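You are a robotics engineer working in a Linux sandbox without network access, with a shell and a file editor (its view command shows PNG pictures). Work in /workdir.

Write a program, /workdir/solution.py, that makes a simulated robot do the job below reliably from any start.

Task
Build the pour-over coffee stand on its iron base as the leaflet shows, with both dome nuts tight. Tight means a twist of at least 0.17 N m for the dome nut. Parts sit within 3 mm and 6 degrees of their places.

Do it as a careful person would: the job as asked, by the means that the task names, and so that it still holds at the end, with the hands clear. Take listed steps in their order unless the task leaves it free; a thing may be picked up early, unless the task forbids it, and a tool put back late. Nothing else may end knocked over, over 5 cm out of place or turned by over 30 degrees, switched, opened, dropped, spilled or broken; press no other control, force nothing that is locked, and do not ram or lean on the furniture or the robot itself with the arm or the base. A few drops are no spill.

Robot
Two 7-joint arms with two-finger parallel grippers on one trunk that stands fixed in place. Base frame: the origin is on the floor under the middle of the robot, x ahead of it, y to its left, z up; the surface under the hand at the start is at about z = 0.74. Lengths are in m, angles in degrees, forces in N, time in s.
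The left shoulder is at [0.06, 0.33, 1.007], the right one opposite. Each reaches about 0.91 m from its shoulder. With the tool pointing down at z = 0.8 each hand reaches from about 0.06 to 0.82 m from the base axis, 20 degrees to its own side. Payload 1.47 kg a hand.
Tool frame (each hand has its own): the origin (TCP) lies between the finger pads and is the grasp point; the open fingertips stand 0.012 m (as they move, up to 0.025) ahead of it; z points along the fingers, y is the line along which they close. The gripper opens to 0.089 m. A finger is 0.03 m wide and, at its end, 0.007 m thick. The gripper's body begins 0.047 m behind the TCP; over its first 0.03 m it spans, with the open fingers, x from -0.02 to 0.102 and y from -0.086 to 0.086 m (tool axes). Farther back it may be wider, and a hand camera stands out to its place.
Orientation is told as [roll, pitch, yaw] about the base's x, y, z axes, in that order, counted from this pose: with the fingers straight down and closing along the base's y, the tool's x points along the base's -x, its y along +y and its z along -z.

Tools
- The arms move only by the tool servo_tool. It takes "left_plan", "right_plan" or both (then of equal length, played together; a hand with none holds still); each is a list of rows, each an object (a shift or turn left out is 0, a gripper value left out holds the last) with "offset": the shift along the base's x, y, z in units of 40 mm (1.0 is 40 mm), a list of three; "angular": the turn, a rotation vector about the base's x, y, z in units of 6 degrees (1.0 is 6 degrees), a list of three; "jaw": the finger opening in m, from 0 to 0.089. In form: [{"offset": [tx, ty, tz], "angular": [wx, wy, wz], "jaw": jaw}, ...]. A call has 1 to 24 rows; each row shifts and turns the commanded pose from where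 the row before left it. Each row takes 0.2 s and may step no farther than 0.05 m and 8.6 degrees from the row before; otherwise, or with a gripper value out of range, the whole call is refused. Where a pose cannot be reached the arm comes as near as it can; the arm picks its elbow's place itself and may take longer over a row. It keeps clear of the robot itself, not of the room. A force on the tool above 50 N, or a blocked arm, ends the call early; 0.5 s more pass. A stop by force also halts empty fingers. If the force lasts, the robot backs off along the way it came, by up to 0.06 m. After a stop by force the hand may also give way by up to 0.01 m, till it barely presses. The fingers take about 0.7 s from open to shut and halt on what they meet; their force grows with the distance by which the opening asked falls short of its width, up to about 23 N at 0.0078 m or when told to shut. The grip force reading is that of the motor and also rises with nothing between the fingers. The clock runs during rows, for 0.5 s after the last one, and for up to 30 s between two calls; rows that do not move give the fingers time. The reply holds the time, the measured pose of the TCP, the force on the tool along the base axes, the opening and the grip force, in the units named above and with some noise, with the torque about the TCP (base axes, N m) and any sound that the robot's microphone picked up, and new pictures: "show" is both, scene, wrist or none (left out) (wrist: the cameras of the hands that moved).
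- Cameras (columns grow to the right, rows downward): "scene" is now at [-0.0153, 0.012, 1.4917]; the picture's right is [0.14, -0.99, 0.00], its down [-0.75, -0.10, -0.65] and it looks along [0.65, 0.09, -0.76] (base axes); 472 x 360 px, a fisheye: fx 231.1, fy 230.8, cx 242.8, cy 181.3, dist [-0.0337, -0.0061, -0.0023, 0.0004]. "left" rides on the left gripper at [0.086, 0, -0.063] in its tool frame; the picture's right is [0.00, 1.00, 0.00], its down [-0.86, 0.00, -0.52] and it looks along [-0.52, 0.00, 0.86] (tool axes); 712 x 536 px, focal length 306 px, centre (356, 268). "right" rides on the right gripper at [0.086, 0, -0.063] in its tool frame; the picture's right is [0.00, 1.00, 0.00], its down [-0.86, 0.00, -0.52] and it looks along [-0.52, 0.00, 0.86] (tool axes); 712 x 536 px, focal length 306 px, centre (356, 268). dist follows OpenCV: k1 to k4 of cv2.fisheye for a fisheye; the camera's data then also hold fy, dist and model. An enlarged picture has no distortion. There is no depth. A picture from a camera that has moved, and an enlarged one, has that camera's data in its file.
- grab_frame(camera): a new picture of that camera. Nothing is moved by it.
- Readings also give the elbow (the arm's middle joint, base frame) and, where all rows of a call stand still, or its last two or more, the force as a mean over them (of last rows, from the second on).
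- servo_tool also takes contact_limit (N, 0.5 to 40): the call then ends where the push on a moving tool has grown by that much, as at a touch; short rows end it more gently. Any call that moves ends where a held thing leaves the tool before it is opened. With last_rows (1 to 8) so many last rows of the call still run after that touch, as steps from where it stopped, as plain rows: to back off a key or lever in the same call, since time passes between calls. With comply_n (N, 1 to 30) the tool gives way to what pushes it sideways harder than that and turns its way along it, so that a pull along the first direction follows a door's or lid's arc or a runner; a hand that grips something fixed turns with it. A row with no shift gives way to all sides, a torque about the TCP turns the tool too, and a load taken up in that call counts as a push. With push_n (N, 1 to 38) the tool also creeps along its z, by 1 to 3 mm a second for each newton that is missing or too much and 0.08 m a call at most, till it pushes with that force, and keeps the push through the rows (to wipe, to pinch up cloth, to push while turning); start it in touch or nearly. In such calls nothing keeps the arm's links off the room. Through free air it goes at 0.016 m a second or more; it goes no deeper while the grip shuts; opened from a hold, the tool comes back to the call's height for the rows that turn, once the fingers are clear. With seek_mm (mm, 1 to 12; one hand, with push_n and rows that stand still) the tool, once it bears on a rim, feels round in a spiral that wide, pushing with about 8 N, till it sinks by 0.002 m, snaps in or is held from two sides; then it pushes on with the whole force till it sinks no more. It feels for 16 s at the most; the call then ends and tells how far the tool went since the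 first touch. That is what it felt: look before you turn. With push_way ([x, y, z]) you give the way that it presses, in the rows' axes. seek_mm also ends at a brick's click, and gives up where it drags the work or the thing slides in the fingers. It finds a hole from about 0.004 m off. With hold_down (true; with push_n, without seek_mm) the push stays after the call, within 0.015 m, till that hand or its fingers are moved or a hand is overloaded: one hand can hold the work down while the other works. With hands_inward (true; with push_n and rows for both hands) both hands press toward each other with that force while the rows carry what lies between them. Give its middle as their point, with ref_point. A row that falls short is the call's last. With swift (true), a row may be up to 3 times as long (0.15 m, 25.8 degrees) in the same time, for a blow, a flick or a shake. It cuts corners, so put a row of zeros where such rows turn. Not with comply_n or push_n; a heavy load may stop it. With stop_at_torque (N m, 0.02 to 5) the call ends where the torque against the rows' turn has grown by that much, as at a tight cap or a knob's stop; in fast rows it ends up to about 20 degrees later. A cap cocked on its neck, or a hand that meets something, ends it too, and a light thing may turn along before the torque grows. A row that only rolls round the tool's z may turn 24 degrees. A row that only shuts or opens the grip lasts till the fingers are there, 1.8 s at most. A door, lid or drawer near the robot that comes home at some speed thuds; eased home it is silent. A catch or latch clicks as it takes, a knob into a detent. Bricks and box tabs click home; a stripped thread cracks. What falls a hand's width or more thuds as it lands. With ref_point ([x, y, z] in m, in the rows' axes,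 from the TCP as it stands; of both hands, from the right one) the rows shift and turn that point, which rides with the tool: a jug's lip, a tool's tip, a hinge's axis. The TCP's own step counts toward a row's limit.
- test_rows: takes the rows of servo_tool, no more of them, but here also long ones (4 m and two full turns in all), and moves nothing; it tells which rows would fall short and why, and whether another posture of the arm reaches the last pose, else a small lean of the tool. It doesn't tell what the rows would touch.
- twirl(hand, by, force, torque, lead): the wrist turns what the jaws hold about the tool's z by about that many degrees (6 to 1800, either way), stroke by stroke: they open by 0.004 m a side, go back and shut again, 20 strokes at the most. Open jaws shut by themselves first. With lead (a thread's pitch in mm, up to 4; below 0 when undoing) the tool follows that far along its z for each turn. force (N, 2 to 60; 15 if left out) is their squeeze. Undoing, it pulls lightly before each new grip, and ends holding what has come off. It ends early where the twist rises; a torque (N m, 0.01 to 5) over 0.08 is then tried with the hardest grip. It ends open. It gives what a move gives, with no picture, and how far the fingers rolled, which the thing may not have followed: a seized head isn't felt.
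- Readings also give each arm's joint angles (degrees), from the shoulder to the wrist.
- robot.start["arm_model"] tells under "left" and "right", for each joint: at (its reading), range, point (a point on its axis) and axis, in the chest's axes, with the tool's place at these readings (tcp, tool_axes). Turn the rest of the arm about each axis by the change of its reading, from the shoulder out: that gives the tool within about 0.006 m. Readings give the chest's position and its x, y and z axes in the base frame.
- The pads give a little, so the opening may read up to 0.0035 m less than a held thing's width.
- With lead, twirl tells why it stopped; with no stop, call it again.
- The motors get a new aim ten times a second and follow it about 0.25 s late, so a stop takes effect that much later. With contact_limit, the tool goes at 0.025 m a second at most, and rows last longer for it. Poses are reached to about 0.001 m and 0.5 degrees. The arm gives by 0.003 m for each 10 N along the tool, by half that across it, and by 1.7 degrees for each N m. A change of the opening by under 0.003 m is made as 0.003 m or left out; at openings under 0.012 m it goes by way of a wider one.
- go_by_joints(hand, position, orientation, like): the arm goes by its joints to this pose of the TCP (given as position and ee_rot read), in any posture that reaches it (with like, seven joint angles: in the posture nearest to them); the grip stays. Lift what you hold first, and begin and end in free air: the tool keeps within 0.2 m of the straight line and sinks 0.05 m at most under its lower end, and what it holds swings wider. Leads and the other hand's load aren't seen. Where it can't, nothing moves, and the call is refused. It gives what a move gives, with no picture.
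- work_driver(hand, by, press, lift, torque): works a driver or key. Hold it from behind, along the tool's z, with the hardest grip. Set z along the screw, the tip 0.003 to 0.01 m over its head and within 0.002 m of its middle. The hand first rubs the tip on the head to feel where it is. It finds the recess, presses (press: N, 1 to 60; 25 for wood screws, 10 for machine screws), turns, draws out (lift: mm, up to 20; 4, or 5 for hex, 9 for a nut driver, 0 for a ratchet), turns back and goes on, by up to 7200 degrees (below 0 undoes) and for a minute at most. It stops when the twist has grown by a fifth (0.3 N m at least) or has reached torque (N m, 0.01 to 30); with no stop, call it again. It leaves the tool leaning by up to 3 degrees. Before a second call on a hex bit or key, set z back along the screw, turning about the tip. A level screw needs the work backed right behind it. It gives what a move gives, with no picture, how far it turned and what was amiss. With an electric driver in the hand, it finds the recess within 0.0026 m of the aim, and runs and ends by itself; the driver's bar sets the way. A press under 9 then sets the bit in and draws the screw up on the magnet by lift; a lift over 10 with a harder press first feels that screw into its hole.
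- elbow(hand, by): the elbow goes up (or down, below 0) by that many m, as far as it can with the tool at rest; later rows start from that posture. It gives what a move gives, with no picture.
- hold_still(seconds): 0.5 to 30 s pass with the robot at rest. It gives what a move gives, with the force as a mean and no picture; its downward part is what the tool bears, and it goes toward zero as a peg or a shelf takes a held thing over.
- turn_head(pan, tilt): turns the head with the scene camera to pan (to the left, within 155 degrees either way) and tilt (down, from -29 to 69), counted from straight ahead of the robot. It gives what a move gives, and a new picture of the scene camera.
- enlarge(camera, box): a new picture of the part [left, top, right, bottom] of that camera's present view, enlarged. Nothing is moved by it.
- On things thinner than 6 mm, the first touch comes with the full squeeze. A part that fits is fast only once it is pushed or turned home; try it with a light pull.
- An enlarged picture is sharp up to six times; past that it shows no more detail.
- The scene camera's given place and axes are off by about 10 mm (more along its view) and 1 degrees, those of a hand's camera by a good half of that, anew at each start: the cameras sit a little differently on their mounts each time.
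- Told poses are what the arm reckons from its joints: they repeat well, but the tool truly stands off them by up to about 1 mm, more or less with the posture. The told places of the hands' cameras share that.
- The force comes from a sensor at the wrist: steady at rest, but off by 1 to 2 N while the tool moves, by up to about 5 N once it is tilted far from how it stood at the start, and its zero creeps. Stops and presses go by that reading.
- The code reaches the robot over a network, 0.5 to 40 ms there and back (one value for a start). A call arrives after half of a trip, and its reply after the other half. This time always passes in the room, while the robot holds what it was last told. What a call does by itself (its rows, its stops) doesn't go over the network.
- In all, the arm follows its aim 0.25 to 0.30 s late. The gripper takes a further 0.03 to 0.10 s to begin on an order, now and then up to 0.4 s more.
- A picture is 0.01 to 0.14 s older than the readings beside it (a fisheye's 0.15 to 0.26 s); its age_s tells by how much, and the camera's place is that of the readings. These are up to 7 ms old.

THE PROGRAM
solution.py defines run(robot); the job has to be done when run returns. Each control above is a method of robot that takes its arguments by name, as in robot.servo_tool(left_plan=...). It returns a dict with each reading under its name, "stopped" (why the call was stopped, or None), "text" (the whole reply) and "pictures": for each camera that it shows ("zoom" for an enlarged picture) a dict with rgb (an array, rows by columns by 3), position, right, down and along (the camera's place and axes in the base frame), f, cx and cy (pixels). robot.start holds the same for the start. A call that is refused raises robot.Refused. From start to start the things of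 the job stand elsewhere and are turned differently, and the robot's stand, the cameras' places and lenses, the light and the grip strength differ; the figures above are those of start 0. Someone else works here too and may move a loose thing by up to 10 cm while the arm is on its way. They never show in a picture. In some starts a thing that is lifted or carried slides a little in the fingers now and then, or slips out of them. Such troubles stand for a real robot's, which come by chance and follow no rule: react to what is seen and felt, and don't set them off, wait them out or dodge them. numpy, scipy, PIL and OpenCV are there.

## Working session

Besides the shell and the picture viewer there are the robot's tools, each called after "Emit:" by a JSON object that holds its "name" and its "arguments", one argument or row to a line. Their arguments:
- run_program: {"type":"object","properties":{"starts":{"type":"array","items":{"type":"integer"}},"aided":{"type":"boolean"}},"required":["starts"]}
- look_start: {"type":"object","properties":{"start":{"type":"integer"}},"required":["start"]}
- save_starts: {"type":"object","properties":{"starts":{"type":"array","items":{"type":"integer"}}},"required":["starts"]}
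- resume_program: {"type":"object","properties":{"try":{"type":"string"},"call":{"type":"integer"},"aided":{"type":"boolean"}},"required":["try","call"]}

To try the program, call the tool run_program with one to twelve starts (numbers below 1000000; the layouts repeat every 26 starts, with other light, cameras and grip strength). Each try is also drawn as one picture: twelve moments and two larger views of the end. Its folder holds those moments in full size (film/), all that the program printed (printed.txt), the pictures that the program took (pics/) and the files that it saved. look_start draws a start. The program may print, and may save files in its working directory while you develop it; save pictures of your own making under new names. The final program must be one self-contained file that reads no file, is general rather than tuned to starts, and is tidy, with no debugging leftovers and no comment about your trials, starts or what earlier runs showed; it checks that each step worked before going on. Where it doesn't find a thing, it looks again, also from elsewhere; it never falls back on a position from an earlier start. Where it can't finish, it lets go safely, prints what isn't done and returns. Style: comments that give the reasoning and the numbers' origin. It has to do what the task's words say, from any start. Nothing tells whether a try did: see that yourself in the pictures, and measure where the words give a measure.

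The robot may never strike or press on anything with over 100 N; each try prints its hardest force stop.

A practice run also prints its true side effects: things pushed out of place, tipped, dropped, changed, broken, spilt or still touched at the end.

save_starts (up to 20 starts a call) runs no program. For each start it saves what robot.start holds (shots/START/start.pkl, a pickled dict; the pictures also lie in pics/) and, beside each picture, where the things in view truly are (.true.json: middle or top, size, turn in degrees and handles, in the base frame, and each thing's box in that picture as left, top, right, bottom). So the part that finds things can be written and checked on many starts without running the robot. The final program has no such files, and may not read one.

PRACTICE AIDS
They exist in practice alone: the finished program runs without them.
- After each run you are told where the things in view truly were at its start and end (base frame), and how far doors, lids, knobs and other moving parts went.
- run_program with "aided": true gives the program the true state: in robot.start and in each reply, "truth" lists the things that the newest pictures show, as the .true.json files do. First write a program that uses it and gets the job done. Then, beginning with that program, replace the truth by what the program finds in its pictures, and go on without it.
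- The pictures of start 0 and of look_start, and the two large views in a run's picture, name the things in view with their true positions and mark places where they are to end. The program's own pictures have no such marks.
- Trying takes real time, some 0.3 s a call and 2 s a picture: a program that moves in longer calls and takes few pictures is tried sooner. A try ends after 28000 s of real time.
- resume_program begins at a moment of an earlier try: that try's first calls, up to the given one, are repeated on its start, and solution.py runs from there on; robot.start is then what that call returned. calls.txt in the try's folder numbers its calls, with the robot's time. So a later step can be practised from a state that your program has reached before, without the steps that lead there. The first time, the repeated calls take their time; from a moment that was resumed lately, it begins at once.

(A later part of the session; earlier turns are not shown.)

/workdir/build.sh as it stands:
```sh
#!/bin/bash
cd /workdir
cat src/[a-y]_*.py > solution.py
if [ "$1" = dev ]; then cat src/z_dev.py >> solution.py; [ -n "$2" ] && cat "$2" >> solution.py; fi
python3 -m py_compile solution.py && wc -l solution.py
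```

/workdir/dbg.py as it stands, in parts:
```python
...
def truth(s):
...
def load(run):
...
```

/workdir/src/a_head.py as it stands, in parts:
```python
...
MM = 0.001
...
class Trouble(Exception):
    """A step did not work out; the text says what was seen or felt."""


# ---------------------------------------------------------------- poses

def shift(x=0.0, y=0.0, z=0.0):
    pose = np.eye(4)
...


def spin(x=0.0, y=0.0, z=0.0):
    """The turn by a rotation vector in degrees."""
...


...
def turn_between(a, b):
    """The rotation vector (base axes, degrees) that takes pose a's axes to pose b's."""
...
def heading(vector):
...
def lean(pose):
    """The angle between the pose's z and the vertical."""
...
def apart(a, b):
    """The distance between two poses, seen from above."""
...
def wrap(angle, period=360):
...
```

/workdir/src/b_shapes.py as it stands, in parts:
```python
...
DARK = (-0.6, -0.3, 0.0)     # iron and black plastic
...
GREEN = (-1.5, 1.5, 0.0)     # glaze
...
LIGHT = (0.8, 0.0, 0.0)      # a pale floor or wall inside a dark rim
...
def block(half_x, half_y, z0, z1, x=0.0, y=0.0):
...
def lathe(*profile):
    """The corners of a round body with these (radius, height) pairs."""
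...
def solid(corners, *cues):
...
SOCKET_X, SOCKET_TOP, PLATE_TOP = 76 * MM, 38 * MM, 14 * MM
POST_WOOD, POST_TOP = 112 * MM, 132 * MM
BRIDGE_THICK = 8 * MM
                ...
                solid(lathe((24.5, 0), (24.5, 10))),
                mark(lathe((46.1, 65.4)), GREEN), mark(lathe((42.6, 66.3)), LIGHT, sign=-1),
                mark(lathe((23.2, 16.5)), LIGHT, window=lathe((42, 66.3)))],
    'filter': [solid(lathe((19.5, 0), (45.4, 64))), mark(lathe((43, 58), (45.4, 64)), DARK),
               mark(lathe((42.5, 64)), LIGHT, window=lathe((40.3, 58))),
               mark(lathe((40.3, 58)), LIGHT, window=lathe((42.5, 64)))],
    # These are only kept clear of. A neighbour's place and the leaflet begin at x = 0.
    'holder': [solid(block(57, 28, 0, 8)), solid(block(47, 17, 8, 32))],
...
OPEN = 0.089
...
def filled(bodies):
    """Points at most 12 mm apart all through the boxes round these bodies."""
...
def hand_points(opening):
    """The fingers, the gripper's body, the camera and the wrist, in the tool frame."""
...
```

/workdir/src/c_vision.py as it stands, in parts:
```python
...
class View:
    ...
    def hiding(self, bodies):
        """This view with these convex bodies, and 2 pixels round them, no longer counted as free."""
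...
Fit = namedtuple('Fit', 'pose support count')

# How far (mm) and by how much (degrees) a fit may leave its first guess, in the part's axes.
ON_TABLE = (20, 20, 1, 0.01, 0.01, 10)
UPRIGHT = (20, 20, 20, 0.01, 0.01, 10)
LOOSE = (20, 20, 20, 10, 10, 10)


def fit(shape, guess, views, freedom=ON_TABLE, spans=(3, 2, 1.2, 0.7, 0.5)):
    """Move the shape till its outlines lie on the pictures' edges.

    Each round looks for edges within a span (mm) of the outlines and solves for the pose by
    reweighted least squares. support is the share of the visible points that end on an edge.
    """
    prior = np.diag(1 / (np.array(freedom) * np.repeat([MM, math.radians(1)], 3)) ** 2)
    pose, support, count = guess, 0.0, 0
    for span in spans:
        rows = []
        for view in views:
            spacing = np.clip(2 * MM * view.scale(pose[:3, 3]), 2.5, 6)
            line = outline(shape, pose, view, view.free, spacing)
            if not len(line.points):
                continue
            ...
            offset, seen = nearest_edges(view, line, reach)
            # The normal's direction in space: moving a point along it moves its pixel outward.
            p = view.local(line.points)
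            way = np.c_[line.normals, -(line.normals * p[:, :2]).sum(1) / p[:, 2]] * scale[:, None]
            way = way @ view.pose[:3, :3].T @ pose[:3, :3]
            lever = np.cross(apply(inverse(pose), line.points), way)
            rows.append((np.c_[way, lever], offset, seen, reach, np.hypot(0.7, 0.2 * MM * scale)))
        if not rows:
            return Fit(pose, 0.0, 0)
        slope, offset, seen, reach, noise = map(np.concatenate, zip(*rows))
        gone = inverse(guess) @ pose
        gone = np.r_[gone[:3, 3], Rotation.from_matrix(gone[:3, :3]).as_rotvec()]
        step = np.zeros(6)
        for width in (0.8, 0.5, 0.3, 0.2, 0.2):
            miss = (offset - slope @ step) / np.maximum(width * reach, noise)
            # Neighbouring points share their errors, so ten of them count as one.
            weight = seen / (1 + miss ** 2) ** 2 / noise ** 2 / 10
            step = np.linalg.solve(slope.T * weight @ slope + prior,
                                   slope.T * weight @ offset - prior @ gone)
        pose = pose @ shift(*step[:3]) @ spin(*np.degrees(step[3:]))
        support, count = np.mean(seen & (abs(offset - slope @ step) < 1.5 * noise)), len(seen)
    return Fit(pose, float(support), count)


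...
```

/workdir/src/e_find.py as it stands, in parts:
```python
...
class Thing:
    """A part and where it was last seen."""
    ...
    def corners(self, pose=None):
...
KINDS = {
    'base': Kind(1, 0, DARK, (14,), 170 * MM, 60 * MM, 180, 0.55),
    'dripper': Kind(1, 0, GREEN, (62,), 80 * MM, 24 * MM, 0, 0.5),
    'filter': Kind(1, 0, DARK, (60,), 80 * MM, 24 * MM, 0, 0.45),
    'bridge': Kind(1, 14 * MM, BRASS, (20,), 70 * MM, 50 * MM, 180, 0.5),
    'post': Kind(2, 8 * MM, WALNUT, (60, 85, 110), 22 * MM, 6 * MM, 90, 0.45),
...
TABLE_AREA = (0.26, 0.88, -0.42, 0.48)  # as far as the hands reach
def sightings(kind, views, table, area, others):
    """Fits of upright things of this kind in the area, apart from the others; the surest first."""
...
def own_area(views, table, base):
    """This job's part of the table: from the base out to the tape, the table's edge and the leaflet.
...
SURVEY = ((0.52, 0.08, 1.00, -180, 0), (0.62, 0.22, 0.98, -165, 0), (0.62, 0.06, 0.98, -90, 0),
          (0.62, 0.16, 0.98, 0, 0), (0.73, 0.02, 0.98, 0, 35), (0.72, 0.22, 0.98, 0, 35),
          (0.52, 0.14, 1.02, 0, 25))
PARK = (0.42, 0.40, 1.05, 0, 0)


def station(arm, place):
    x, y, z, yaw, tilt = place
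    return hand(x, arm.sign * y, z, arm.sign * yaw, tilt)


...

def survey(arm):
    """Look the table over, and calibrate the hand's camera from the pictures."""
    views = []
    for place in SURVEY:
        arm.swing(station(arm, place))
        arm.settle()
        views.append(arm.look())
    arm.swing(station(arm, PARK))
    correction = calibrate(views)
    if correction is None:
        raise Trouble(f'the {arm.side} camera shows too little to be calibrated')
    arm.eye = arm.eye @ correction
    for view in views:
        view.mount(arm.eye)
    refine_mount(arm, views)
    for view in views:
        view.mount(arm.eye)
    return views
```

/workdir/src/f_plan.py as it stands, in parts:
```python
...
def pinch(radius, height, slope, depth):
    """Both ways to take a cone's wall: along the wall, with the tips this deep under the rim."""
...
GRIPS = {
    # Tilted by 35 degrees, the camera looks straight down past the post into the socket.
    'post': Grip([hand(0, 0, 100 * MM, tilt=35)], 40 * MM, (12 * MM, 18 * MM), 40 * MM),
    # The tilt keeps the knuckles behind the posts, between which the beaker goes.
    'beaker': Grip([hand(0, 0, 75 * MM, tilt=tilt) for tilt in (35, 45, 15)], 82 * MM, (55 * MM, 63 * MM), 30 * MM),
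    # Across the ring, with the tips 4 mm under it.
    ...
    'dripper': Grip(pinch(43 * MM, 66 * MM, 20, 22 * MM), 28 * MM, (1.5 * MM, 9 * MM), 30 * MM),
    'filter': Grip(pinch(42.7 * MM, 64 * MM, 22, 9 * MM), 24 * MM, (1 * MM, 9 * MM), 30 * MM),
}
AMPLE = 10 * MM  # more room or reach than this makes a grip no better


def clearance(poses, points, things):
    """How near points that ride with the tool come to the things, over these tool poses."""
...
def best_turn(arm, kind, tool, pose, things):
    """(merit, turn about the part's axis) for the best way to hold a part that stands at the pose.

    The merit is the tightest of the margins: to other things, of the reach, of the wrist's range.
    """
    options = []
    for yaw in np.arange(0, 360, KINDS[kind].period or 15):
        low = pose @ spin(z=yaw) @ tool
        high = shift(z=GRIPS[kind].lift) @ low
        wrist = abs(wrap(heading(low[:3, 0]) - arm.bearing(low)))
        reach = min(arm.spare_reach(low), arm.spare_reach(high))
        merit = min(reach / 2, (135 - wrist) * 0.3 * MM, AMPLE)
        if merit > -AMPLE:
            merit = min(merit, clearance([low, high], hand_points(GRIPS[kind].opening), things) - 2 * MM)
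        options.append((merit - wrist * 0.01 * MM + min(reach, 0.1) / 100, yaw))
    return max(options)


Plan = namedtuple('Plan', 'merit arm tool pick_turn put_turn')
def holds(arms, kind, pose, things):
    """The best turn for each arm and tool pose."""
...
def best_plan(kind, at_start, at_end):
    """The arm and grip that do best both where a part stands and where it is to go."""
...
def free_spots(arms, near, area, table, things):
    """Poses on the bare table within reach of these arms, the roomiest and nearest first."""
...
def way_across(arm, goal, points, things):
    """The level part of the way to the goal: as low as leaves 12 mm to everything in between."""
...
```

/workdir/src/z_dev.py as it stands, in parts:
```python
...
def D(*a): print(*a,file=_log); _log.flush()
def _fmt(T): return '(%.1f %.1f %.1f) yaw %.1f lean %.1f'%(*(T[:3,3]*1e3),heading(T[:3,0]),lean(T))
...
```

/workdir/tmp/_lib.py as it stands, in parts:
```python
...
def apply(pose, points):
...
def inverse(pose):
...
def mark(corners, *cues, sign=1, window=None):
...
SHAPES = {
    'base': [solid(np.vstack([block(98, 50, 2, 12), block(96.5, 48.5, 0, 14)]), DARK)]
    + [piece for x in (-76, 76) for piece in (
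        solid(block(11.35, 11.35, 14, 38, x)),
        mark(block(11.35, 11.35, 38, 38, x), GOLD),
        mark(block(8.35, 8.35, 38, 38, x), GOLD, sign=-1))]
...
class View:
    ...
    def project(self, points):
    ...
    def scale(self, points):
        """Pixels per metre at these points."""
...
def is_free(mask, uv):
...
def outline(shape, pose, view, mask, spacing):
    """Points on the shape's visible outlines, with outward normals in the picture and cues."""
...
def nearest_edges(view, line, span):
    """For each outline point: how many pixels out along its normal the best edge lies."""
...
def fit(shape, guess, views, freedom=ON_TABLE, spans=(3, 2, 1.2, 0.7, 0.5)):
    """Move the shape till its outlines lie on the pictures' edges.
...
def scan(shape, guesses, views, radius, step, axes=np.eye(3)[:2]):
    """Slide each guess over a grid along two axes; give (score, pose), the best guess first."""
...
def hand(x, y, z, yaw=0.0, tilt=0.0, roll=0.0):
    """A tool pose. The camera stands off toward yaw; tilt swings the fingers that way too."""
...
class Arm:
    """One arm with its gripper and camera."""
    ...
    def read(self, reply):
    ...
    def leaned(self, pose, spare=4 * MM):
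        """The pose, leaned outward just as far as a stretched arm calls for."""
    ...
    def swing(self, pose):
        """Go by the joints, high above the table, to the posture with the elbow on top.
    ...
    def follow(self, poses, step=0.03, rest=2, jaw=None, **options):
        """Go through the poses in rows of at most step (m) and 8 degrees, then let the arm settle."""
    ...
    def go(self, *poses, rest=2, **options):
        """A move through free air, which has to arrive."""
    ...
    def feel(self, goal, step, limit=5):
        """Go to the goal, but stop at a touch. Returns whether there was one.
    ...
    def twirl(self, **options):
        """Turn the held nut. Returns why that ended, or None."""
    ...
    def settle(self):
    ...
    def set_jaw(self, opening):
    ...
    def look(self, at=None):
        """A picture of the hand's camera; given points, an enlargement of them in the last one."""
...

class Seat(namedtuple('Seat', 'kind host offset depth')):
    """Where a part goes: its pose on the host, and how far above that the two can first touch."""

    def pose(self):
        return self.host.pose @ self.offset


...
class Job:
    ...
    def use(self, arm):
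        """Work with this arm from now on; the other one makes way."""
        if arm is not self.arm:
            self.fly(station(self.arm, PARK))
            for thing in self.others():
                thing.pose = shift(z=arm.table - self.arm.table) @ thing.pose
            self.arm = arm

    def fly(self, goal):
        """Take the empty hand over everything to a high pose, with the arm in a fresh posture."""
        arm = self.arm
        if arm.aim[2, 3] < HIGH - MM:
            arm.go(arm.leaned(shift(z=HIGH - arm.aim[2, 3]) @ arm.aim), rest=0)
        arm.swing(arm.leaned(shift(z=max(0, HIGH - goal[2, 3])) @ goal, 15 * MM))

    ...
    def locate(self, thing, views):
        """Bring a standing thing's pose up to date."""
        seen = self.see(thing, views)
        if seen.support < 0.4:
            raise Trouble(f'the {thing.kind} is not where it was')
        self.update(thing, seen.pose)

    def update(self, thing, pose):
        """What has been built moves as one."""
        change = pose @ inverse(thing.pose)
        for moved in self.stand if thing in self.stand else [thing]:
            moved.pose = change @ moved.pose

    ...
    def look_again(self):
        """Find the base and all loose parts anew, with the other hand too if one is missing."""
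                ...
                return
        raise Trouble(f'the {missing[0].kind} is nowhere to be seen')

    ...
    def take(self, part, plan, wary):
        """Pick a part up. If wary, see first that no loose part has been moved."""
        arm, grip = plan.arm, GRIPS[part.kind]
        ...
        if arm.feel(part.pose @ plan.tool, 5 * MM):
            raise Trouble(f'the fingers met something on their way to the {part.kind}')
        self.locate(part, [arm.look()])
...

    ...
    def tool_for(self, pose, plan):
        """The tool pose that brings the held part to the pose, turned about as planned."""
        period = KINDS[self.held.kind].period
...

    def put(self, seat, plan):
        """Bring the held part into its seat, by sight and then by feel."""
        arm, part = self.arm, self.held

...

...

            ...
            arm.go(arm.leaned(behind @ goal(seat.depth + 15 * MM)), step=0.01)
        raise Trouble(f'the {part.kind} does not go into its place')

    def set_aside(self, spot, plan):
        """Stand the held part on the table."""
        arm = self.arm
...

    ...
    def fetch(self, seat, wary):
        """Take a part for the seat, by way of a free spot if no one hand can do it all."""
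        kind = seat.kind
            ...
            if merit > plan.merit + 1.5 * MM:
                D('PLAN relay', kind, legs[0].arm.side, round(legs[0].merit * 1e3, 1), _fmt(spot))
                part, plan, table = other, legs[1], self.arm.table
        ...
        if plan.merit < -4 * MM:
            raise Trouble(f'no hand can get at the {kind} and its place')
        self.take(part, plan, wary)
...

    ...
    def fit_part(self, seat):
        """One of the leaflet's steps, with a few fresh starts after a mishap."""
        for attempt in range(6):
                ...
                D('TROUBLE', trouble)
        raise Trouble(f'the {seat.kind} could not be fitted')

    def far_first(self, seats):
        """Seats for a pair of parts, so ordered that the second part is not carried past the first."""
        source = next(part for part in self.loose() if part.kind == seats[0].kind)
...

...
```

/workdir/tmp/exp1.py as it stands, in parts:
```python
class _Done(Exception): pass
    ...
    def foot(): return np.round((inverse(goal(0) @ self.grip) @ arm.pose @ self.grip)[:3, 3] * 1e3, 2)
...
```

```bash
cd /workdir && cat > tmp/t4.py <<'EOF'
import dbg,numpy as np
from scipy.optimize import least_squares
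L=dbg.L
data=[]
for run in ('010_start3','010_start4','006_start5','006_start9','006_start7'):
    V,F=dbg.load(run); s=int(run.split('start')[1])
    base=[t for k,t in dbg.truth(s) if k=='base'][0]
    zb=L.fit(L.SHAPES['base'],base,V[7:14],L.UPRIGHT).pose[2,3]
    d={}
    for kind in('filter','dripper'):
        T=[t for k,t in dbg.truth(s) if k==kind][0]; T[2,3]=zb
        views=[v for v in V[7:14] if L.is_free(v.free,v.project(T[None,None,:3,3]))]
        if run=='010_start3': views+=V[85:88] if kind=='filter' else V[79:82]
        _,T=L.scan(L.SHAPES[kind],[T],views,0.004,0.001)[0]
        T=L.fit(L.SHAPES[kind],T,views,L.UPRIGHT).pose; T[2,3]=zb; d[kind]=(T,views)
    data.append(d)
def refine(kind,make,p0):
    p=np.array(p0,float)
    for span in (2,1.2,0.8,0.6):
        rows=[];rhs=[];tot=0
        for i,d in enumerate(data):
            T,views=d[kind]
            for v in views:
                ln=L.outline(make(p),T,v,v.free,4)
                if not len(ln.points): continue
                sc=v.scale(ln.points); off,seen=L.nearest_edges(v,ln,np.maximum(span*1e-3*sc,2.)); tot+=len(off)
                loc=L.apply(L.inverse(T),ln.points); uv=v.project(ln.points)
                J=np.zeros((len(off),len(p)+2*len(data)))
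                rad=np.c_[loc[:,:2]/np.linalg.norm(loc[:,:2],axis=1,keepdims=True),np.zeros(len(loc))]@T[:3,:3].T
                dd=lambda w:((v.project(ln.points+w*1e-3)-uv)*ln.normals).sum(1)
                k=abs(loc[:,2:]*1e3-p[1::2]).argmin(1); n=np.arange(len(off))
                J[n,2*k]=dd(rad); J[n,2*k+1]=dd(L.UP); J[:,len(p)+2*i]=dd(np.array([1.,0,0])); J[:,len(p)+2*i+1]=dd(np.array([0,1.,0]))
                w=1/np.hypot(.7,2e-4*sc); rows.append((J*w[:,None])[seen]); rhs.append((off*w)[seen])
        A=np.vstack(rows); b=np.concatenate(rhs)
        r=least_squares(lambda x:np.r_[A@x-b,x*1.0],np.zeros(A.shape[1]),loss='cauchy',f_scale=0.7); p+=r.x[:len(p)]
    print(kind,p0,'->',p.round(1),'seen %.2f'%(len(b)/tot),'med %.2f'%np.median(abs(r.fun)),r.x[len(p):].round(1))
la=L.lathe
refine('filter',lambda p:[L.mark(la(p[:2],p[2:]),L.DARK)],(43,58,45.4,64))
refine('filter',lambda p:[L.mark(la(p),L.LIGHT,window=la((40.3,59)))],(42.5,65))
refine('filter',lambda p:[L.mark(la(p),L.LIGHT,window=la((42.5,65)))],(40.3,59))
refine('filter',lambda p:[L.mark(la(p),L.LIGHT,window=la((39,60)))],(20.5,2))
refine('dripper',lambda p:[L.mark(la(p),L.GREEN)],(46.1,65.4))
refine('dripper',lambda p:[L.mark(la(p),L.LIGHT,sign=-1)],(42.6,66.3))
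refine('dripper',lambda p:[L.mark(la(p),L.LIGHT,window=la((42,66.3)))],(23.2,16.5))
EOF
python3 tmp/t4.py
```

```text
filter (43, 58, 45.4, 64) -> [43.  58.3 45.8 64.8] seen 0.80 med 0.42 [ 0.5 -0.5  0.2  0.1 -0.3  0.4  0.2  0.1  0.3 -0. ]
filter (42.5, 65) -> [43.4 64.7] seen 0.36 med 0.28 [ 0.6 -0.4  0.7  2.1 -0.4  0.4 -0.2  1.5  0.  -0.2]
filter (40.3, 59) -> [41.  58.6] seen 0.92 med 0.39 [ 0.4 -0.5  0.2  0.2 -0.3  0.4  0.1  0.1  0.5 -0. ]
filter (20.5, 2) -> [20.5  2.3] seen 0.99 med 0.31 [ 0.5 -0.4  0.3  0.2 -0.1  0.8  0.2  0.1  0.4 -0. ]
dripper (46.1, 65.4) -> [45.8 65.3] seen 0.93 med 0.43 [ 0.2  0.3  0.  -0.  -0.1 -0.2 -0.   0.   0.   0.1]
dripper (42.6, 66.3) -> [42.5 66.5] seen 0.95 med 0.39 [ 0.1  0.2  0.   0.1 -0.1  0.1 -0.1  0.1 -0.  -0.1]
dripper (23.2, 16.5) -> [23.1 16.2] seen 0.97 med 0.43 [-0.   0.   0.2 -0.1  0.1  0.1  0.2  0.   0.1 -0. ]
```

```bash
cd /workdir && python3 - <<'EOF'
def sub(path, old, new, count=1):
    s=open(path).read(); assert s.count(old)>=1, (path, old[:60]); open(path,'w').write(s.replace(old,new,count))
b='src/b_shapes.py'
sub(b,'''                mark(lathe((46.1, 65.4)), GREEN), mark(lathe((42.6, 66.3)), LIGHT, sign=-1),
                mark(lathe((23.2, 16.5)), LIGHT, window=lathe((42, 66.3)))],
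    'filter': [solid(lathe((19.5, 0), (45.4, 64))), mark(lathe((43, 58), (45.4, 64)), DARK),
               mark(lathe((42.5, 64)), LIGHT, window=lathe((40.3, 58))),
               mark(lathe((40.3, 58)), LIGHT, window=lathe((42.5, 64)))],''','''                mark(lathe((45.8, 65.3)), GREEN), mark(lathe((42.5, 66.5)), LIGHT, sign=-1),
                mark(lathe((23.1, 16.2)), LIGHT, window=lathe((42, 66.5)))],
    'filter': [solid(lathe((21.5, 0), (45.8, 64.8))),
               mark(lathe((43, 58.3), (45.8, 64.8)), DARK, np.negative(GREEN)),
               mark(lathe((41, 58.6)), LIGHT, window=lathe((43, 64.8))),
               mark(lathe((20.5, 2.3)), LIGHT, window=lathe((42, 64.8)))],''')
c='src/c_vision.py'
sub(c,'''# How far (mm) and by how much (degrees) a fit may leave its first guess, in the part's axes.
ON_TABLE = (20, 20, 1, 0.01, 0.01, 10)
UPRIGHT = (20, 20, 20, 0.01, 0.01, 10)
LOOSE = (20, 20, 20, 10, 10, 10)


def fit(shape, guess, views, freedom=ON_TABLE, spans=(3, 2, 1.2, 0.7, 0.5)):
    """Move the shape till its outlines lie on the pictures' edges.

    Each round looks for edges within a span (mm) of the outlines and solves for the pose by
    reweighted least squares. support is the share of the visible points that end on an edge.
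    """
    prior = np.diag(1 / (np.array(freedom) * np.repeat([MM, math.radians(1)], 3)) ** 2)
    pose, support, count = guess, 0.0, 0
    for span in spans:
        rows = []
        for view in views:
            spacing = np.clip(2 * MM * view.scale(pose[:3, 3]), 2.5, 6)
            line = outline(shape, pose, view, view.free, spacing)
''','''# How far (mm) along and by how much (degrees) about x, y and z a fit may leave its first guess.
ON_TABLE = (20, 20, 1, 0.01, 0.01, 10)
UPRIGHT = (20, 20, 20, 0.01, 0.01, 10)
LOOSE = (20, 20, 20, 10, 10, 10)


def fit(shape, guess, views, freedom=ON_TABLE, spans=(3, 2, 1.2, 0.7, 0.5), frame=None):
    """Move the shape till its outlines lie on the pictures' edges.

    Each round looks for edges within a span (mm) of the outlines and solves for the pose by
    reweighted least squares. The freedom counts in the frame, or else in the base's axes.
    support is the share of the visible points that end on an edge.
    """
    prior = np.diag(1 / (np.array(freedom) * np.repeat([MM, math.radians(1)], 3)) ** 2)
    frame = shift(*guess[:3, 3]) if frame is None else frame
    pose, riding, support, count = frame, inverse(frame) @ guess, 0.0, 0
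    for span in spans:
        rows = []
        for view in views:
            spacing = np.clip(2 * MM * view.scale(guess[:3, 3]), 2.5, 6)
            line = outline(shape, pose @ riding, view, view.free, spacing)
''')
sub(c,"            return Fit(pose, 0.0, 0)","            return Fit(guess, 0.0, 0)")
sub(c,"        gone = inverse(guess) @ pose\n","        gone = inverse(frame) @ pose\n")
sub(c,"    return Fit(pose, float(support), count)","    return Fit(pose @ riding, float(support), count)")
e='src/e_find.py'
sub(e,'''def station(arm, place):
    x, y, z, yaw, tilt = place
    return hand(x, arm.sign * y, z, arm.sign * yaw, tilt)
''','''# If something is not found, the hands look again from places that are shifted by this much.
NUDGES = ((0, 0, 0), (-0.07, 0.06, 0.04), (-0.12, -0.04, 0.02))


def station(arm, place, nudge=NUDGES[0]):
    x, y, z = np.add(place[:3], nudge)
    return hand(x, arm.sign * y, z, arm.sign * place[3], place[4])
''')
sub(e,"PARK = (0.42, 0.40, 1.05, 0, 0)\n\n\n#","PARK = (0.42, 0.40, 1.05, 0, 0)\n#")
sub(e,"def survey(arm):","def survey(arm, nudge):")
sub(e,"        arm.swing(station(arm, place))","        arm.swing(station(arm, place, nudge))")
f='src/f_plan.py'
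sub(f,"pinch(42.7 * MM, 64 * MM, 22, 9 * MM)","pinch(44.5 * MM, 64.8 * MM, 21, 9 * MM)")
sub(f,'''AMPLE = 10 * MM  # more room or reach than this makes a grip no better
''','''AMPLE = 10 * MM  # more room or reach than this makes a grip no better
BACK = shift(z=-25 * MM)  # the fingers come and go along their own line for this far
''')
sub(f,'''clearance([low, high], hand_points''','''clearance([low, low @ BACK, high], hand_points''')
EOF
cat > src/g_job.py <<'EOF'


# ---------------------------------------------------------------- the job

class Seat(namedtuple('Seat', 'kind host offset depth')):
    """Where a part goes: its pose on the host, and how far above that the two can first touch."""

    def pose(self):
        return self.host.pose @ self.offset


HIGH = 1.02  # a hand at this height passes over the finished stand (0.94) with its camera
NEAR = (20, 20, 2, 0.01, 0.01, 10)
# In the tool frame: between flat pads a part can slide along x and z and turn about y.
IN_HAND = (10, 0.7, 10, 0.4, 10, 0.4)
IN_SEAT = (1, 1, 10, 3, 3, 3)
# The reach of a foot that goes into a hole, from its middle toward the diagonal.
FOOT = {'post': 11.3 * MM, 'beaker': 30 * MM, 'dripper': 24.5 * MM}


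class Job:
    def __init__(self, robot):
        self.arms = [Arm(robot, side) for side in ('left', 'right')]
        self.arm = self.arms[0]
        self.parts, self.fixtures, self.stand = [], [], []
        self.area = TABLE_AREA
        self.held = self.grip = None  # the part in the fingers, and its pose in the tool frame

    def of_kind(self, kind):
        return [part for part in self.parts if part.kind == kind]

    def loose(self):
        return [part for part in self.parts if part not in self.stand]

    def others(self, *things):
        return [thing for thing in self.parts + self.fixtures if thing not in things]

    # ------------------------------------------------------------ finding everything

    def look_round(self):
        """Survey the table with both hands, from other places too if need be."""
        right = self.arms[1]
        right.swing(station(right, PARK))
        for nudge in NUDGES:
            try:
                return self.find_parts([survey(arm, nudge) for arm in self.arms])
            except Trouble as trouble:
                print(f'Looking round: {trouble}.')
        raise Trouble('the parts were not all found')

    def find_parts(self, own_views):
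        views, table = own_views[0] + own_views[1], self.arm.table
        parts, area = [], TABLE_AREA
        for kind, facts in KINDS.items():
            found = sightings(kind, views, table, area, parts)[:facts.count]
            if sum(seen.support > facts.support for seen in found) < facts.count:
                raise Trouble(f'a {kind} is missing')
            parts += [Thing(kind, seen.pose) for seen in found]
            if kind == 'base':
                base = parts[0]
                area = own_area(views, table, base)
                # Each arm is off in height by its own millimetre or two.
                for arm, own in zip(self.arms, own_views):
                    arm.table = fit(base.shape, base.pose, own, UPRIGHT).pose[2, 3]
        self.parts, self.stand, self.area = parts, [base], area
        a, b = [post.pose[:3, 3] for post in self.of_kind('post')]
        _, back, low, high = area
        self.fixtures = [
            Thing('holder', shift(*(a + b)[:2] / 2, table) @ spin(z=heading(a - b))),
            Thing('rest', shift(z=-KINDS['bridge'].foot) @ self.of_kind('bridge')[0].pose),
            Thing('leaflet', shift(back, 0, table)),
            Thing('neighbour', shift(0.6, low, table) @ spin(z=-90)),
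            Thing('neighbour', shift(0.6, high, table) @ spin(z=90))]

    def look_again(self):
        """Find the base and all loose parts anew; go on looking from elsewhere while one is missing."""
        views, missing = [], [self.stand[0]] + self.loose()
        for nudge, arm in itertools.product(NUDGES, sorted(self.arms, key=lambda arm: arm is not self.arm)):
            self.use(arm)
            for place in SURVEY[2:]:
                self.fly(station(arm, place, nudge))
                arm.settle()
                views.append(arm.look())
            for part in list(missing):
                seen = self.see(part, views, NEAR if part in self.stand else LOOSE, 8 * MM)
                if seen.support > KINDS[part.kind].support and seen.count > 60:
                    self.update(part, seen.pose)
                    missing.remove(part)
            for part in list(missing):
                others = [other for other in self.parts if other not in missing]
                found = sightings(part.kind, views, arm.table, self.area, others)
                if found and found[0].support > KINDS[part.kind].support:
                    D('FOUND', part.kind, _fmt(found[0].pose), round(found[0].support, 2), 'was', _fmt(part.pose))
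                    self.update(part, found[0].pose)
                    missing.remove(part)
            if not missing:
                return
        raise Lost(f'the {missing[0].kind} is nowhere to be seen')

    # ------------------------------------------------------------ moving about

    def use(self, arm):
        """Work with this arm from now on; the other one makes way."""
        if arm is not self.arm:
            self.fly(station(self.arm, PARK))
            for thing in self.others():
                thing.pose = shift(z=arm.table - self.arm.table) @ thing.pose
            self.arm = arm

    def fly(self, goal):
        """Take the empty hand over everything to a high pose, with the arm in a fresh posture."""
        arm = self.arm
        if arm.aim[2, 3] < HIGH - MM:
            arm.go(arm.leaned(shift(z=HIGH - arm.aim[2, 3]) @ arm.aim), rest=0)
        arm.swing(arm.leaned(shift(z=max(0, HIGH - goal[2, 3])) @ goal, 15 * MM))

    def travel(self, goal):
        """Carry the held part up, across and down, in separate calls so that no corner is cut."""
        arm = self.arm
        points = np.vstack([hand_points(GRIPS[self.held.kind].opening), filled(self.held.bodies(self.grip))])
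        across = way_across(arm, goal, points, self.others(self.held))
        if across[0][2, 3] > arm.aim[2, 3] + MM:
            arm.go(across[0], rest=0)
        arm.go(*across[1:], rest=0)
        arm.go(arm.leaned(goal))

    def clear_of(self, part, tool):
        """The tool pose drawn back and raised till the whole hand is 15 mm over the part."""
        lowest = apply(tool @ BACK, hand_points(GRIPS[part.kind].opening))[:, 2].min()
        return self.arm.leaned(shift(z=max(0, part.corners()[:, 2].max() + 15 * MM - lowest)) @ tool @ BACK)

    # ------------------------------------------------------------ measuring

    def unhidden(self, thing, views):
        """The views without the parts that stand in front of the thing."""
        middle, clear = thing.corners().mean(0), []
        for view in views:
            eye = view.pose[:3, 3]
            bodies = [body for other in self.parts if other not in (thing, self.held) for body in other.bodies()
                      if np.linalg.norm(body.mean(0) - eye) < np.linalg.norm(middle - eye)
                      and body[:, 2].max() > thing.pose[2, 3] + 10 * MM]
            if self.held not in (None, thing):
                bodies += self.held.bodies(view.tool @ self.grip)
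            clear.append(view.hiding(bodies))
        return clear

    def see(self, thing, views, freedom=NEAR, slack=4 * MM):
        """Fit a standing thing near where it is expected."""
        views = self.unhidden(thing, views)
        _, pose = scan(thing.shape, [thing.pose], views, slack, MM)[0]
        return fit(thing.shape, pose, views, freedom)

    def locate(self, thing, views):
        """Bring a standing thing's pose up to date."""
        seen = self.see(thing, views)
        if seen.support < 0.4:
            raise Trouble(f'the {thing.kind} is not where it was')
        self.update(thing, seen.pose)

    def update(self, thing, pose):
        """What has been built moves as one."""
        change = pose @ inverse(thing.pose)
        for moved in self.stand if thing in self.stand else [thing]:
            moved.pose = change @ moved.pose

    def expect(self, parts, view):
        """Make sure that no part is gone from a place which the view shows well."""
        for part in parts:
            seen = self.see(part, [view])
            if seen.count > 60 and seen.support < 0.35:
                raise Trouble(f'the {part.kind} is not where it was')

    def measure_grip(self, views, background=()):
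        """See how the held part sits in the fingers, leaving out bodies behind it that would mislead."""
        part, tool = self.held, views[0].tool
        if not self.holding():
            raise Trouble(f'the {part.kind} is no longer in the fingers')
        views = [view.hiding(background) for view in views]
        # The bridge's ring can also roll between the pads.
        freedom = IN_HAND[:5] + (5,) if part.kind == 'bridge' else IN_HAND
        seen = fit(part.shape, tool @ self.grip, views, freedom, frame=tool)
        if seen.support < 0.75:
            guesses = [tool @ spin(y=angle) @ self.grip for angle in range(-24, 25, 2)]
            for _, guess in scan(part.shape, guesses, views, 10 * MM, MM, tool[:3, ::2].T)[:3]:
                other = fit(part.shape, guess, views, freedom, frame=tool)
                if other.support > seen.support + 0.1 and other.count > 0.5 * seen.count:
                    seen = other
        if seen.support < 0.4:
            raise Trouble(f'the {part.kind} is not seen clearly in the fingers')
        D('  GRIP', np.round((inverse(tool) @ seen.pose @ inverse(self.grip))[:3, 3] * 1e3, 1), np.round(turn_between(self.grip, inverse(tool) @ seen.pose), 1))
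        part.pose, self.grip = seen.pose, inverse(tool) @ seen.pose

    def inspect(self):
        """Look at the stand slantwise from the robot's side, where heights and leans show."""
        arm, base = self.arm, self.stand[0]
        self.fly(shift(*base.pose[:2, 3]) @ hand(-0.09, 0, HIGH, -170 * arm.sign))
        arm.set_jaw(OPEN)
        return arm.look()

    def sits(self, part, views):
        """Whether the part is seen in the pose that it is taken to have, well within 3 mm and 6 degrees."""
        seen = fit(part.shape, part.pose, self.unhidden(part, views), IN_SEAT)
        off = inverse(part.pose) @ seen.pose
        D('  SITS', part.kind, round(seen.support, 2), seen.count, _fmt(off))
        return seen.support > 0.4 and np.linalg.norm(off[:3, 3]) < 3 * MM and lean(off) < 5

    # ------------------------------------------------------------ taking and setting down

    def take(self, part, plan, wary):
        """Pick a part up. If wary, see first that no loose part has been moved."""
        arm, grip = plan.arm, GRIPS[part.kind]
        self.use(arm)
        part.pose = part.pose @ spin(z=plan.pick_turn)
        self.fly(self.clear_of(part, part.pose @ plan.tool))
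        if wary:
            arm.settle()
            self.expect(self.loose(), arm.look())
        arm.go(self.clear_of(part, part.pose @ plan.tool), jaw=grip.opening)
        self.locate(part, [arm.look(), arm.look(part.corners())])
        tool = part.pose @ plan.tool
        arm.go(self.clear_of(part, tool), rest=0)
        if arm.feel(tool @ BACK, 5 * MM) or arm.feel(tool, 5 * MM):
            raise Trouble(f'the fingers met something on their way to the {part.kind}')
        seen = self.see(part, [arm.look()])
        if seen.support < 0.35 or apart(seen.pose, part.pose) > 4 * MM:
            raise Trouble(f'the {part.kind} is not between the fingers')
        arm.set_jaw(0)
        self.held, self.grip = part, inverse(arm.pose) @ part.pose
        if not self.holding():
            width, self.held = arm.opening, None
            arm.set_jaw(grip.opening)
            raise Trouble(f'the fingers closed to {width / MM:.0f} mm on the {part.kind}')
        arm.go(arm.leaned(shift(z=grip.lift) @ arm.aim), step=0.01)

    def holding(self):
        if self.held is None:
            return False
        low, high = GRIPS[self.held.kind].widths
        return low < self.arm.opening < high

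    def tool_for(self, pose, plan):
        """The tool pose that brings the held part to the pose, turned about as planned."""
        period = KINDS[self.held.kind].period
        turn = heading((spin(z=plan.put_turn) @ plan.tool @ self.grip)[:3, 0])
        turn -= wrap(turn, period) if period else 0
        return pose @ spin(z=turn) @ inverse(self.grip)

    def edge_in(self, seated, depth):
        """Start the held part's foot into its hole edge first. Returns whether it met the rim.

        A socket leaves 0.35 mm a side, less than the arm's error, and a foot that is dragged over
        the rim turns the part in the fingers. Leaned so that one side is 5.5 mm lower, the foot
        dips into the hole from 2.5 mm aside, is moved till it bears on the wall, and is set upright.
        """
        arm, reach = self.arm, FOOT[self.held.kind]
        edge = self.grip @ shift(reach / math.sqrt(2), reach / math.sqrt(2))
        slant = math.degrees(math.asin(5.5 * MM / (2 * reach))) / math.sqrt(2)

        def tool(share, aside, height):
            return (shift(z=height) @ seated @ edge @ shift(aside, aside)
                    @ spin(-share * slant, share * slant) @ inverse(edge))

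        arm.go(tool(1, -2.5 * MM, depth + 12 * MM), step=0.01, rest=0)
        if not arm.feel(tool(1, -2.5 * MM, depth - 14 * MM), 1.2 * MM, 3):
            return False
        dip = (arm.pose @ edge - seated @ edge)[2, 3] + 0.8 * MM
        D('  dip', round((dip - depth) * 1e3, 1))
        arm.follow([tool(1, -2.5 * MM, dip), tool(1, 2 * MM, dip)], 1.5 * MM, rest=1)
        arm.follow([tool(share, 2 * MM, dip) for share in (0.8, 0.6, 0.4, 0.2, 0)])
        if not arm.feel(tool(0, 1.5 * MM, dip - 4 * MM), 1.5 * MM, 6):
            arm.follow([tool(0, 0, dip - 4 * MM)], rest=0)
        return True

    def put(self, seat, plan):
        """Bring the held part into its seat, by sight and then by feel."""
        arm, part = self.arm, self.held

        def goal(height):
            return arm.leaned(shift(z=height) @ self.tool_for(seat.pose(), plan))

        def still_to_go():
            return (arm.pose @ self.grip - seat.pose())[2, 3]

        # From a little behind, the camera sees the seat beside the part's foot.
        behind = shift(*-25 * MM * spin(z=heading(goal(0)[:3, 0]))[:3, 0])
        self.travel(behind @ goal(seat.depth + 15 * MM))
        for attempt in range(5):
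            views = [arm.look()]
            if part.kind in ('post', 'nut'):
                views.append(arm.look(np.vstack([apply(seat.pose(), block(15, 15, 0, 25)),
                                                 apply(arm.pose @ self.grip, block(15, 15, 0, 20))])))
            self.measure_grip(views, [apply(seat.pose(), block(13, 13, 0, 24))] if part.kind == 'post' else [])
            self.locate(seat.host, views)
            arm.go(goal(seat.depth + 15 * MM), step=0.01, rest=0)
            if part.kind == 'post' or (attempt and part.kind in FOOT):
                started = self.edge_in(goal(0), seat.depth)
            else:
                started = True
            touched = started and arm.feel(shift(z=-10 * MM - still_to_go()) @ arm.aim, 1.5 * MM)
            D('  left', started, touched, round(still_to_go() * 1e3, 2), np.round((arm.pose - goal(0))[:2, 3] * 1e3, 2))
            # A nut starts on its thread 8 mm up; one that has missed stands on the stud's tip.
            if touched and still_to_go() < (10 * MM if part.kind == 'nut' else min(0.65 * seat.depth, 7 * MM)):
                return
            arm.go(arm.leaned(shift(z=seat.depth + 15 * MM - still_to_go()) @ arm.aim), step=0.01, rest=0)
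            arm.go(arm.leaned(behind @ goal(seat.depth + 15 * MM)), step=0.01)
        raise Trouble(f'the {part.kind} does not go into its place')

    def set_aside(self, spot, plan):
        """Stand the held part on the table."""
        arm = self.arm
        self.travel(shift(z=25 * MM) @ self.tool_for(spot, plan))
        self.measure_grip([arm.look()])
        arm.go(shift(z=15 * MM) @ self.tool_for(spot, plan), step=0.01)
        arm.feel(shift(z=-10 * MM) @ self.tool_for(spot, plan), 1.5 * MM, 3)
        self.release()

    def screw(self):
        """Run the nut down its M6 thread (1 mm a turn, six turns) and tighten it.

        0.25 N m is asked for, since the wrist's torque reading is off by a few hundredths.
        """
        for _ in range(6):
            stopped = self.arm.twirl(by=1800, lead=1.0, torque=0.25)
            if stopped and 'torque asked for' in stopped:
                return
        self.held = None
        raise Trouble('the nut does not come tight')

    def release(self):
        arm, part = self.arm, self.held
        part.pose, self.held = arm.pose @ self.grip, None
        arm.set_jaw(min(GRIPS[part.kind].opening, arm.opening + 14 * MM))
        clear = self.clear_of(part, arm.aim)
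        arm.go(arm.leaned(arm.aim @ BACK), step=0.01, rest=0)
        arm.go(clear, rest=0)

    # ------------------------------------------------------------ the steps

    def fetch(self, seat, wary):
        """Take a part for the seat, by way of a free spot if no one hand can do it all."""
        kind = seat.kind
        parts = [part for part in self.loose() if part.kind == kind]
        at_part = {part: holds(self.arms, kind, part.pose, self.others(part)) for part in parts}
        at_seat = holds(self.arms, kind, seat.pose(), self.others(seat.host))
        part = max(parts, key=lambda part: best_plan(kind, at_part[part], at_seat).merit)
        plan = best_plan(kind, at_part[part], at_seat)
        if plan.merit < 2 * MM:
            relays = []
            for other in parts:
                things = self.others(other)
                for spot in free_spots(self.arms, other.pose, self.area, self.arm.table, things):
                    at_spot = holds(self.arms, kind, spot, things)
                    legs = best_plan(kind, at_part[other], at_spot), best_plan(kind, at_spot, at_seat)
                    relays.append((min(leg.merit for leg in legs), other, spot, legs))
            merit, other, spot, legs = max(relays, key=lambda relay: relay[0])
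            if merit > plan.merit + 1.5 * MM:
                D('PLAN relay', kind, legs[0].arm.side, round(legs[0].merit * 1e3, 1), _fmt(spot))
                part, plan, table = other, legs[1], self.arm.table
                self.take(part, legs[0], wary)
                self.set_aside(shift(z=self.arm.table - table) @ spot, legs[0])
                part.pose = shift(*part.pose[:2, 3], self.arm.table)
        D('PLAN', kind, plan.arm.side, round(plan.merit * 1e3, 1), plan.pick_turn, plan.put_turn, _fmt(part.pose))
        if plan.merit < -4 * MM:
            raise Trouble(f'no hand can get at the {kind} and its place')
        self.take(part, plan, wary)
        return part, plan

    def free_hand(self):
        """After a mishap, stand a part that is still held on a free spot, or just draw back."""
        arm = self.arm
        if self.holding():
            part, tool = self.held, inverse(self.grip)
            things = self.others(part)
            spot = free_spots([arm], arm.pose, self.area, arm.table, things)[0]
            _, turn = best_turn(arm, part.kind, tool, spot, things)
            self.set_aside(spot, Plan(0, arm, tool, 0, turn))
        else:
            self.held = None
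            arm.follow([arm.leaned(arm.aim @ BACK)], step=0.01, rest=0)

    def fit_part(self, seat):
        """One of the leaflet's steps, with a few fresh starts after a mishap."""
        for attempt in range(6):
            try:
                if attempt:
                    self.free_hand()
                    self.look_again()
                part, plan = self.fetch(seat, wary=not attempt)
                self.put(seat, plan)
                if part.kind == 'nut':
                    self.screw()
                self.release()
                view = self.inspect()
                self.locate(self.stand[0], [view])
                part.pose = seat.pose() @ spin(z=heading((inverse(seat.pose()) @ part.pose)[:3, 0]))
                if not self.sits(part, [view, self.arm.look(part.corners())]) and False:
                    raise Trouble(f'the {part.kind} does not sit in its place')
                self.stand.append(part)
                return part
            except Trouble as trouble:
                print(f'Fitting the {seat.kind}: {trouble}.')
                D('TROUBLE', trouble)
                if isinstance(trouble, Lost):
                    break
        raise Trouble(f'the {seat.kind} could not be fitted')

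    def far_first(self, seats):
        """Seats for a pair of parts, so ordered that the second part is not carried past the first."""
        source = next(part for part in self.loose() if part.kind == seats[0].kind)
        return sorted(seats, key=lambda seat: -apart(seat.pose(), source.pose))

    def build(self):
        """The leaflet's steps in their order. The heights are those of the parts' shapes."""
        base, ends = self.stand[0], (SOCKET_X, -SOCKET_X)
        for seat in self.far_first([Seat('post', base, shift(x, 0, PLATE_TOP), SOCKET_TOP - PLATE_TOP) for x in ends]):
            self.fit_part(seat)
        self.fit_part(Seat('beaker', base, shift(z=PLATE_TOP), 6 * MM))
        bridge = self.fit_part(Seat('bridge', base, shift(z=PLATE_TOP + POST_WOOD), POST_TOP - POST_WOOD))
        for seat in self.far_first([Seat('nut', bridge, shift(x, 0, BRIDGE_THICK), 12 * MM) for x in ends]):
            self.fit_part(seat)
        dripper = self.fit_part(Seat('dripper', bridge, shift(z=-4 * MM), 12 * MM))
        self.fit_part(Seat('filter', dripper, shift(z=16 * MM), 50 * MM))
        view = self.arm.look()
        for part in self.stand:
            self.sits(part, [view])
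        self.fly(station(self.arm, PARK))


def run(robot):
    job = Job(robot)
    job.look_round()
    job.build()
EOF
python3 - <<'EOF'
p='/workdir/src/a_head.py'; s=open(p).read()
s=s.replace('''    """A step did not work out; the text says what was seen or felt."""
''','''    """A step did not work out; the text says what was seen or felt."""


class Lost(Trouble):
    """A part was not found from any side, so trying again is of no use."""
''')
open(p,'w').write(s)
EOF
./build.sh dev; cat tmp/t2.py | head -30; for s in 3 5 9; do python3 tmp/t2.py $s & done; wait; nproc
```

```text
1372 solution.py
import sys,time; sys.path.insert(0,'.')
from dbg import *
for s in map(int,sys.argv[1:]):
    V,F=load(f'006_start{s}'); V=V[:]; tr=truth(s); area=L.TABLE_AREA; th=[]; line=[]; t=time.time()
    for kind in L.KINDS:
        c=L.sightings(kind,V,0.74,area,th); out=[]
        for f in c[:L.KINDS[kind].count+1]:
            d=min(L.apart(f.pose,T) for n,T in tr if n==kind)
            out.append(('*%.1f:'%(d*1e3) if d<0.006 else '(%.2f %.2f)'%tuple(f.pose[:2,3]))+'%.2f'%f.support)
        th+=[L.Thing(kind,f.pose) for f in c[:L.KINDS[kind].count]]
        if kind=='base': area=L.own_area(V,0.74,th[0])
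        line.append(kind+' '+' '.join(out))
    print(s,np.round(area[1:],3),' | '.join(line),'%.0fs'%(time.time()-t))
3 [ 0.827 -0.228  0.333] base *0.6:0.93 (0.67 -0.15)0.24 | dripper *1.0:0.88 (0.69 -0.18)0.40 | filter *0.5:0.89 (0.27 0.28)0.16 | bridge *0.3:0.90 (0.34 -0.25)0.22 | post *0.2:0.69 *0.2:0.69 (0.82 -0.02)0.24 | beaker *0.4:0.87 (0.38 0.36)0.39 | nut *0.9:0.95 *1.1:0.84 (0.26 -0.23)0.46 12s
9 [ 0.83  -0.126  0.438] base *0.4:0.99 (0.75 -0.40)0.19 | dripper *1.2:0.81 (0.71 -0.08)0.39 | filter *1.1:0.76 (0.81 0.22)0.18 | bridge *0.8:0.94 (0.53 -0.13)0.24 | post *0.3:0.78 *1.1:0.69 (0.82 -0.01)0.26 | beaker *0.7:0.77 (0.80 0.19)0.37 | nut *0.5:1.00 *1.3:0.87 (0.57 -0.13)0.34 12s
5 [ 0.824 -0.327  0.234] base *0.5:0.97 (0.49 0.28)0.22 | dripper *0.8:0.93 (0.62 -0.27)0.40 | filter *0.5:0.80 (0.27 -0.05)0.22 | bridge *1.0:0.92 (0.38 -0.29)0.34 | post *0.6:0.75 *0.3:0.69 (0.28 -0.32)0.23 | beaker *0.3:0.81 (0.84 -0.25)0.30 | nut *0.6:0.99 *0.2:0.89 (0.32 -0.32)0.31 12s
2
```

```bash
cd /workdir && cat > tmp/quick.py <<'EOF'
Job.screw = lambda self: self.arm.twirl(by=150, lead=1.0, torque=0.25)
EOF
./build.sh dev tmp/quick.py
```

```text
1373 solution.py
```

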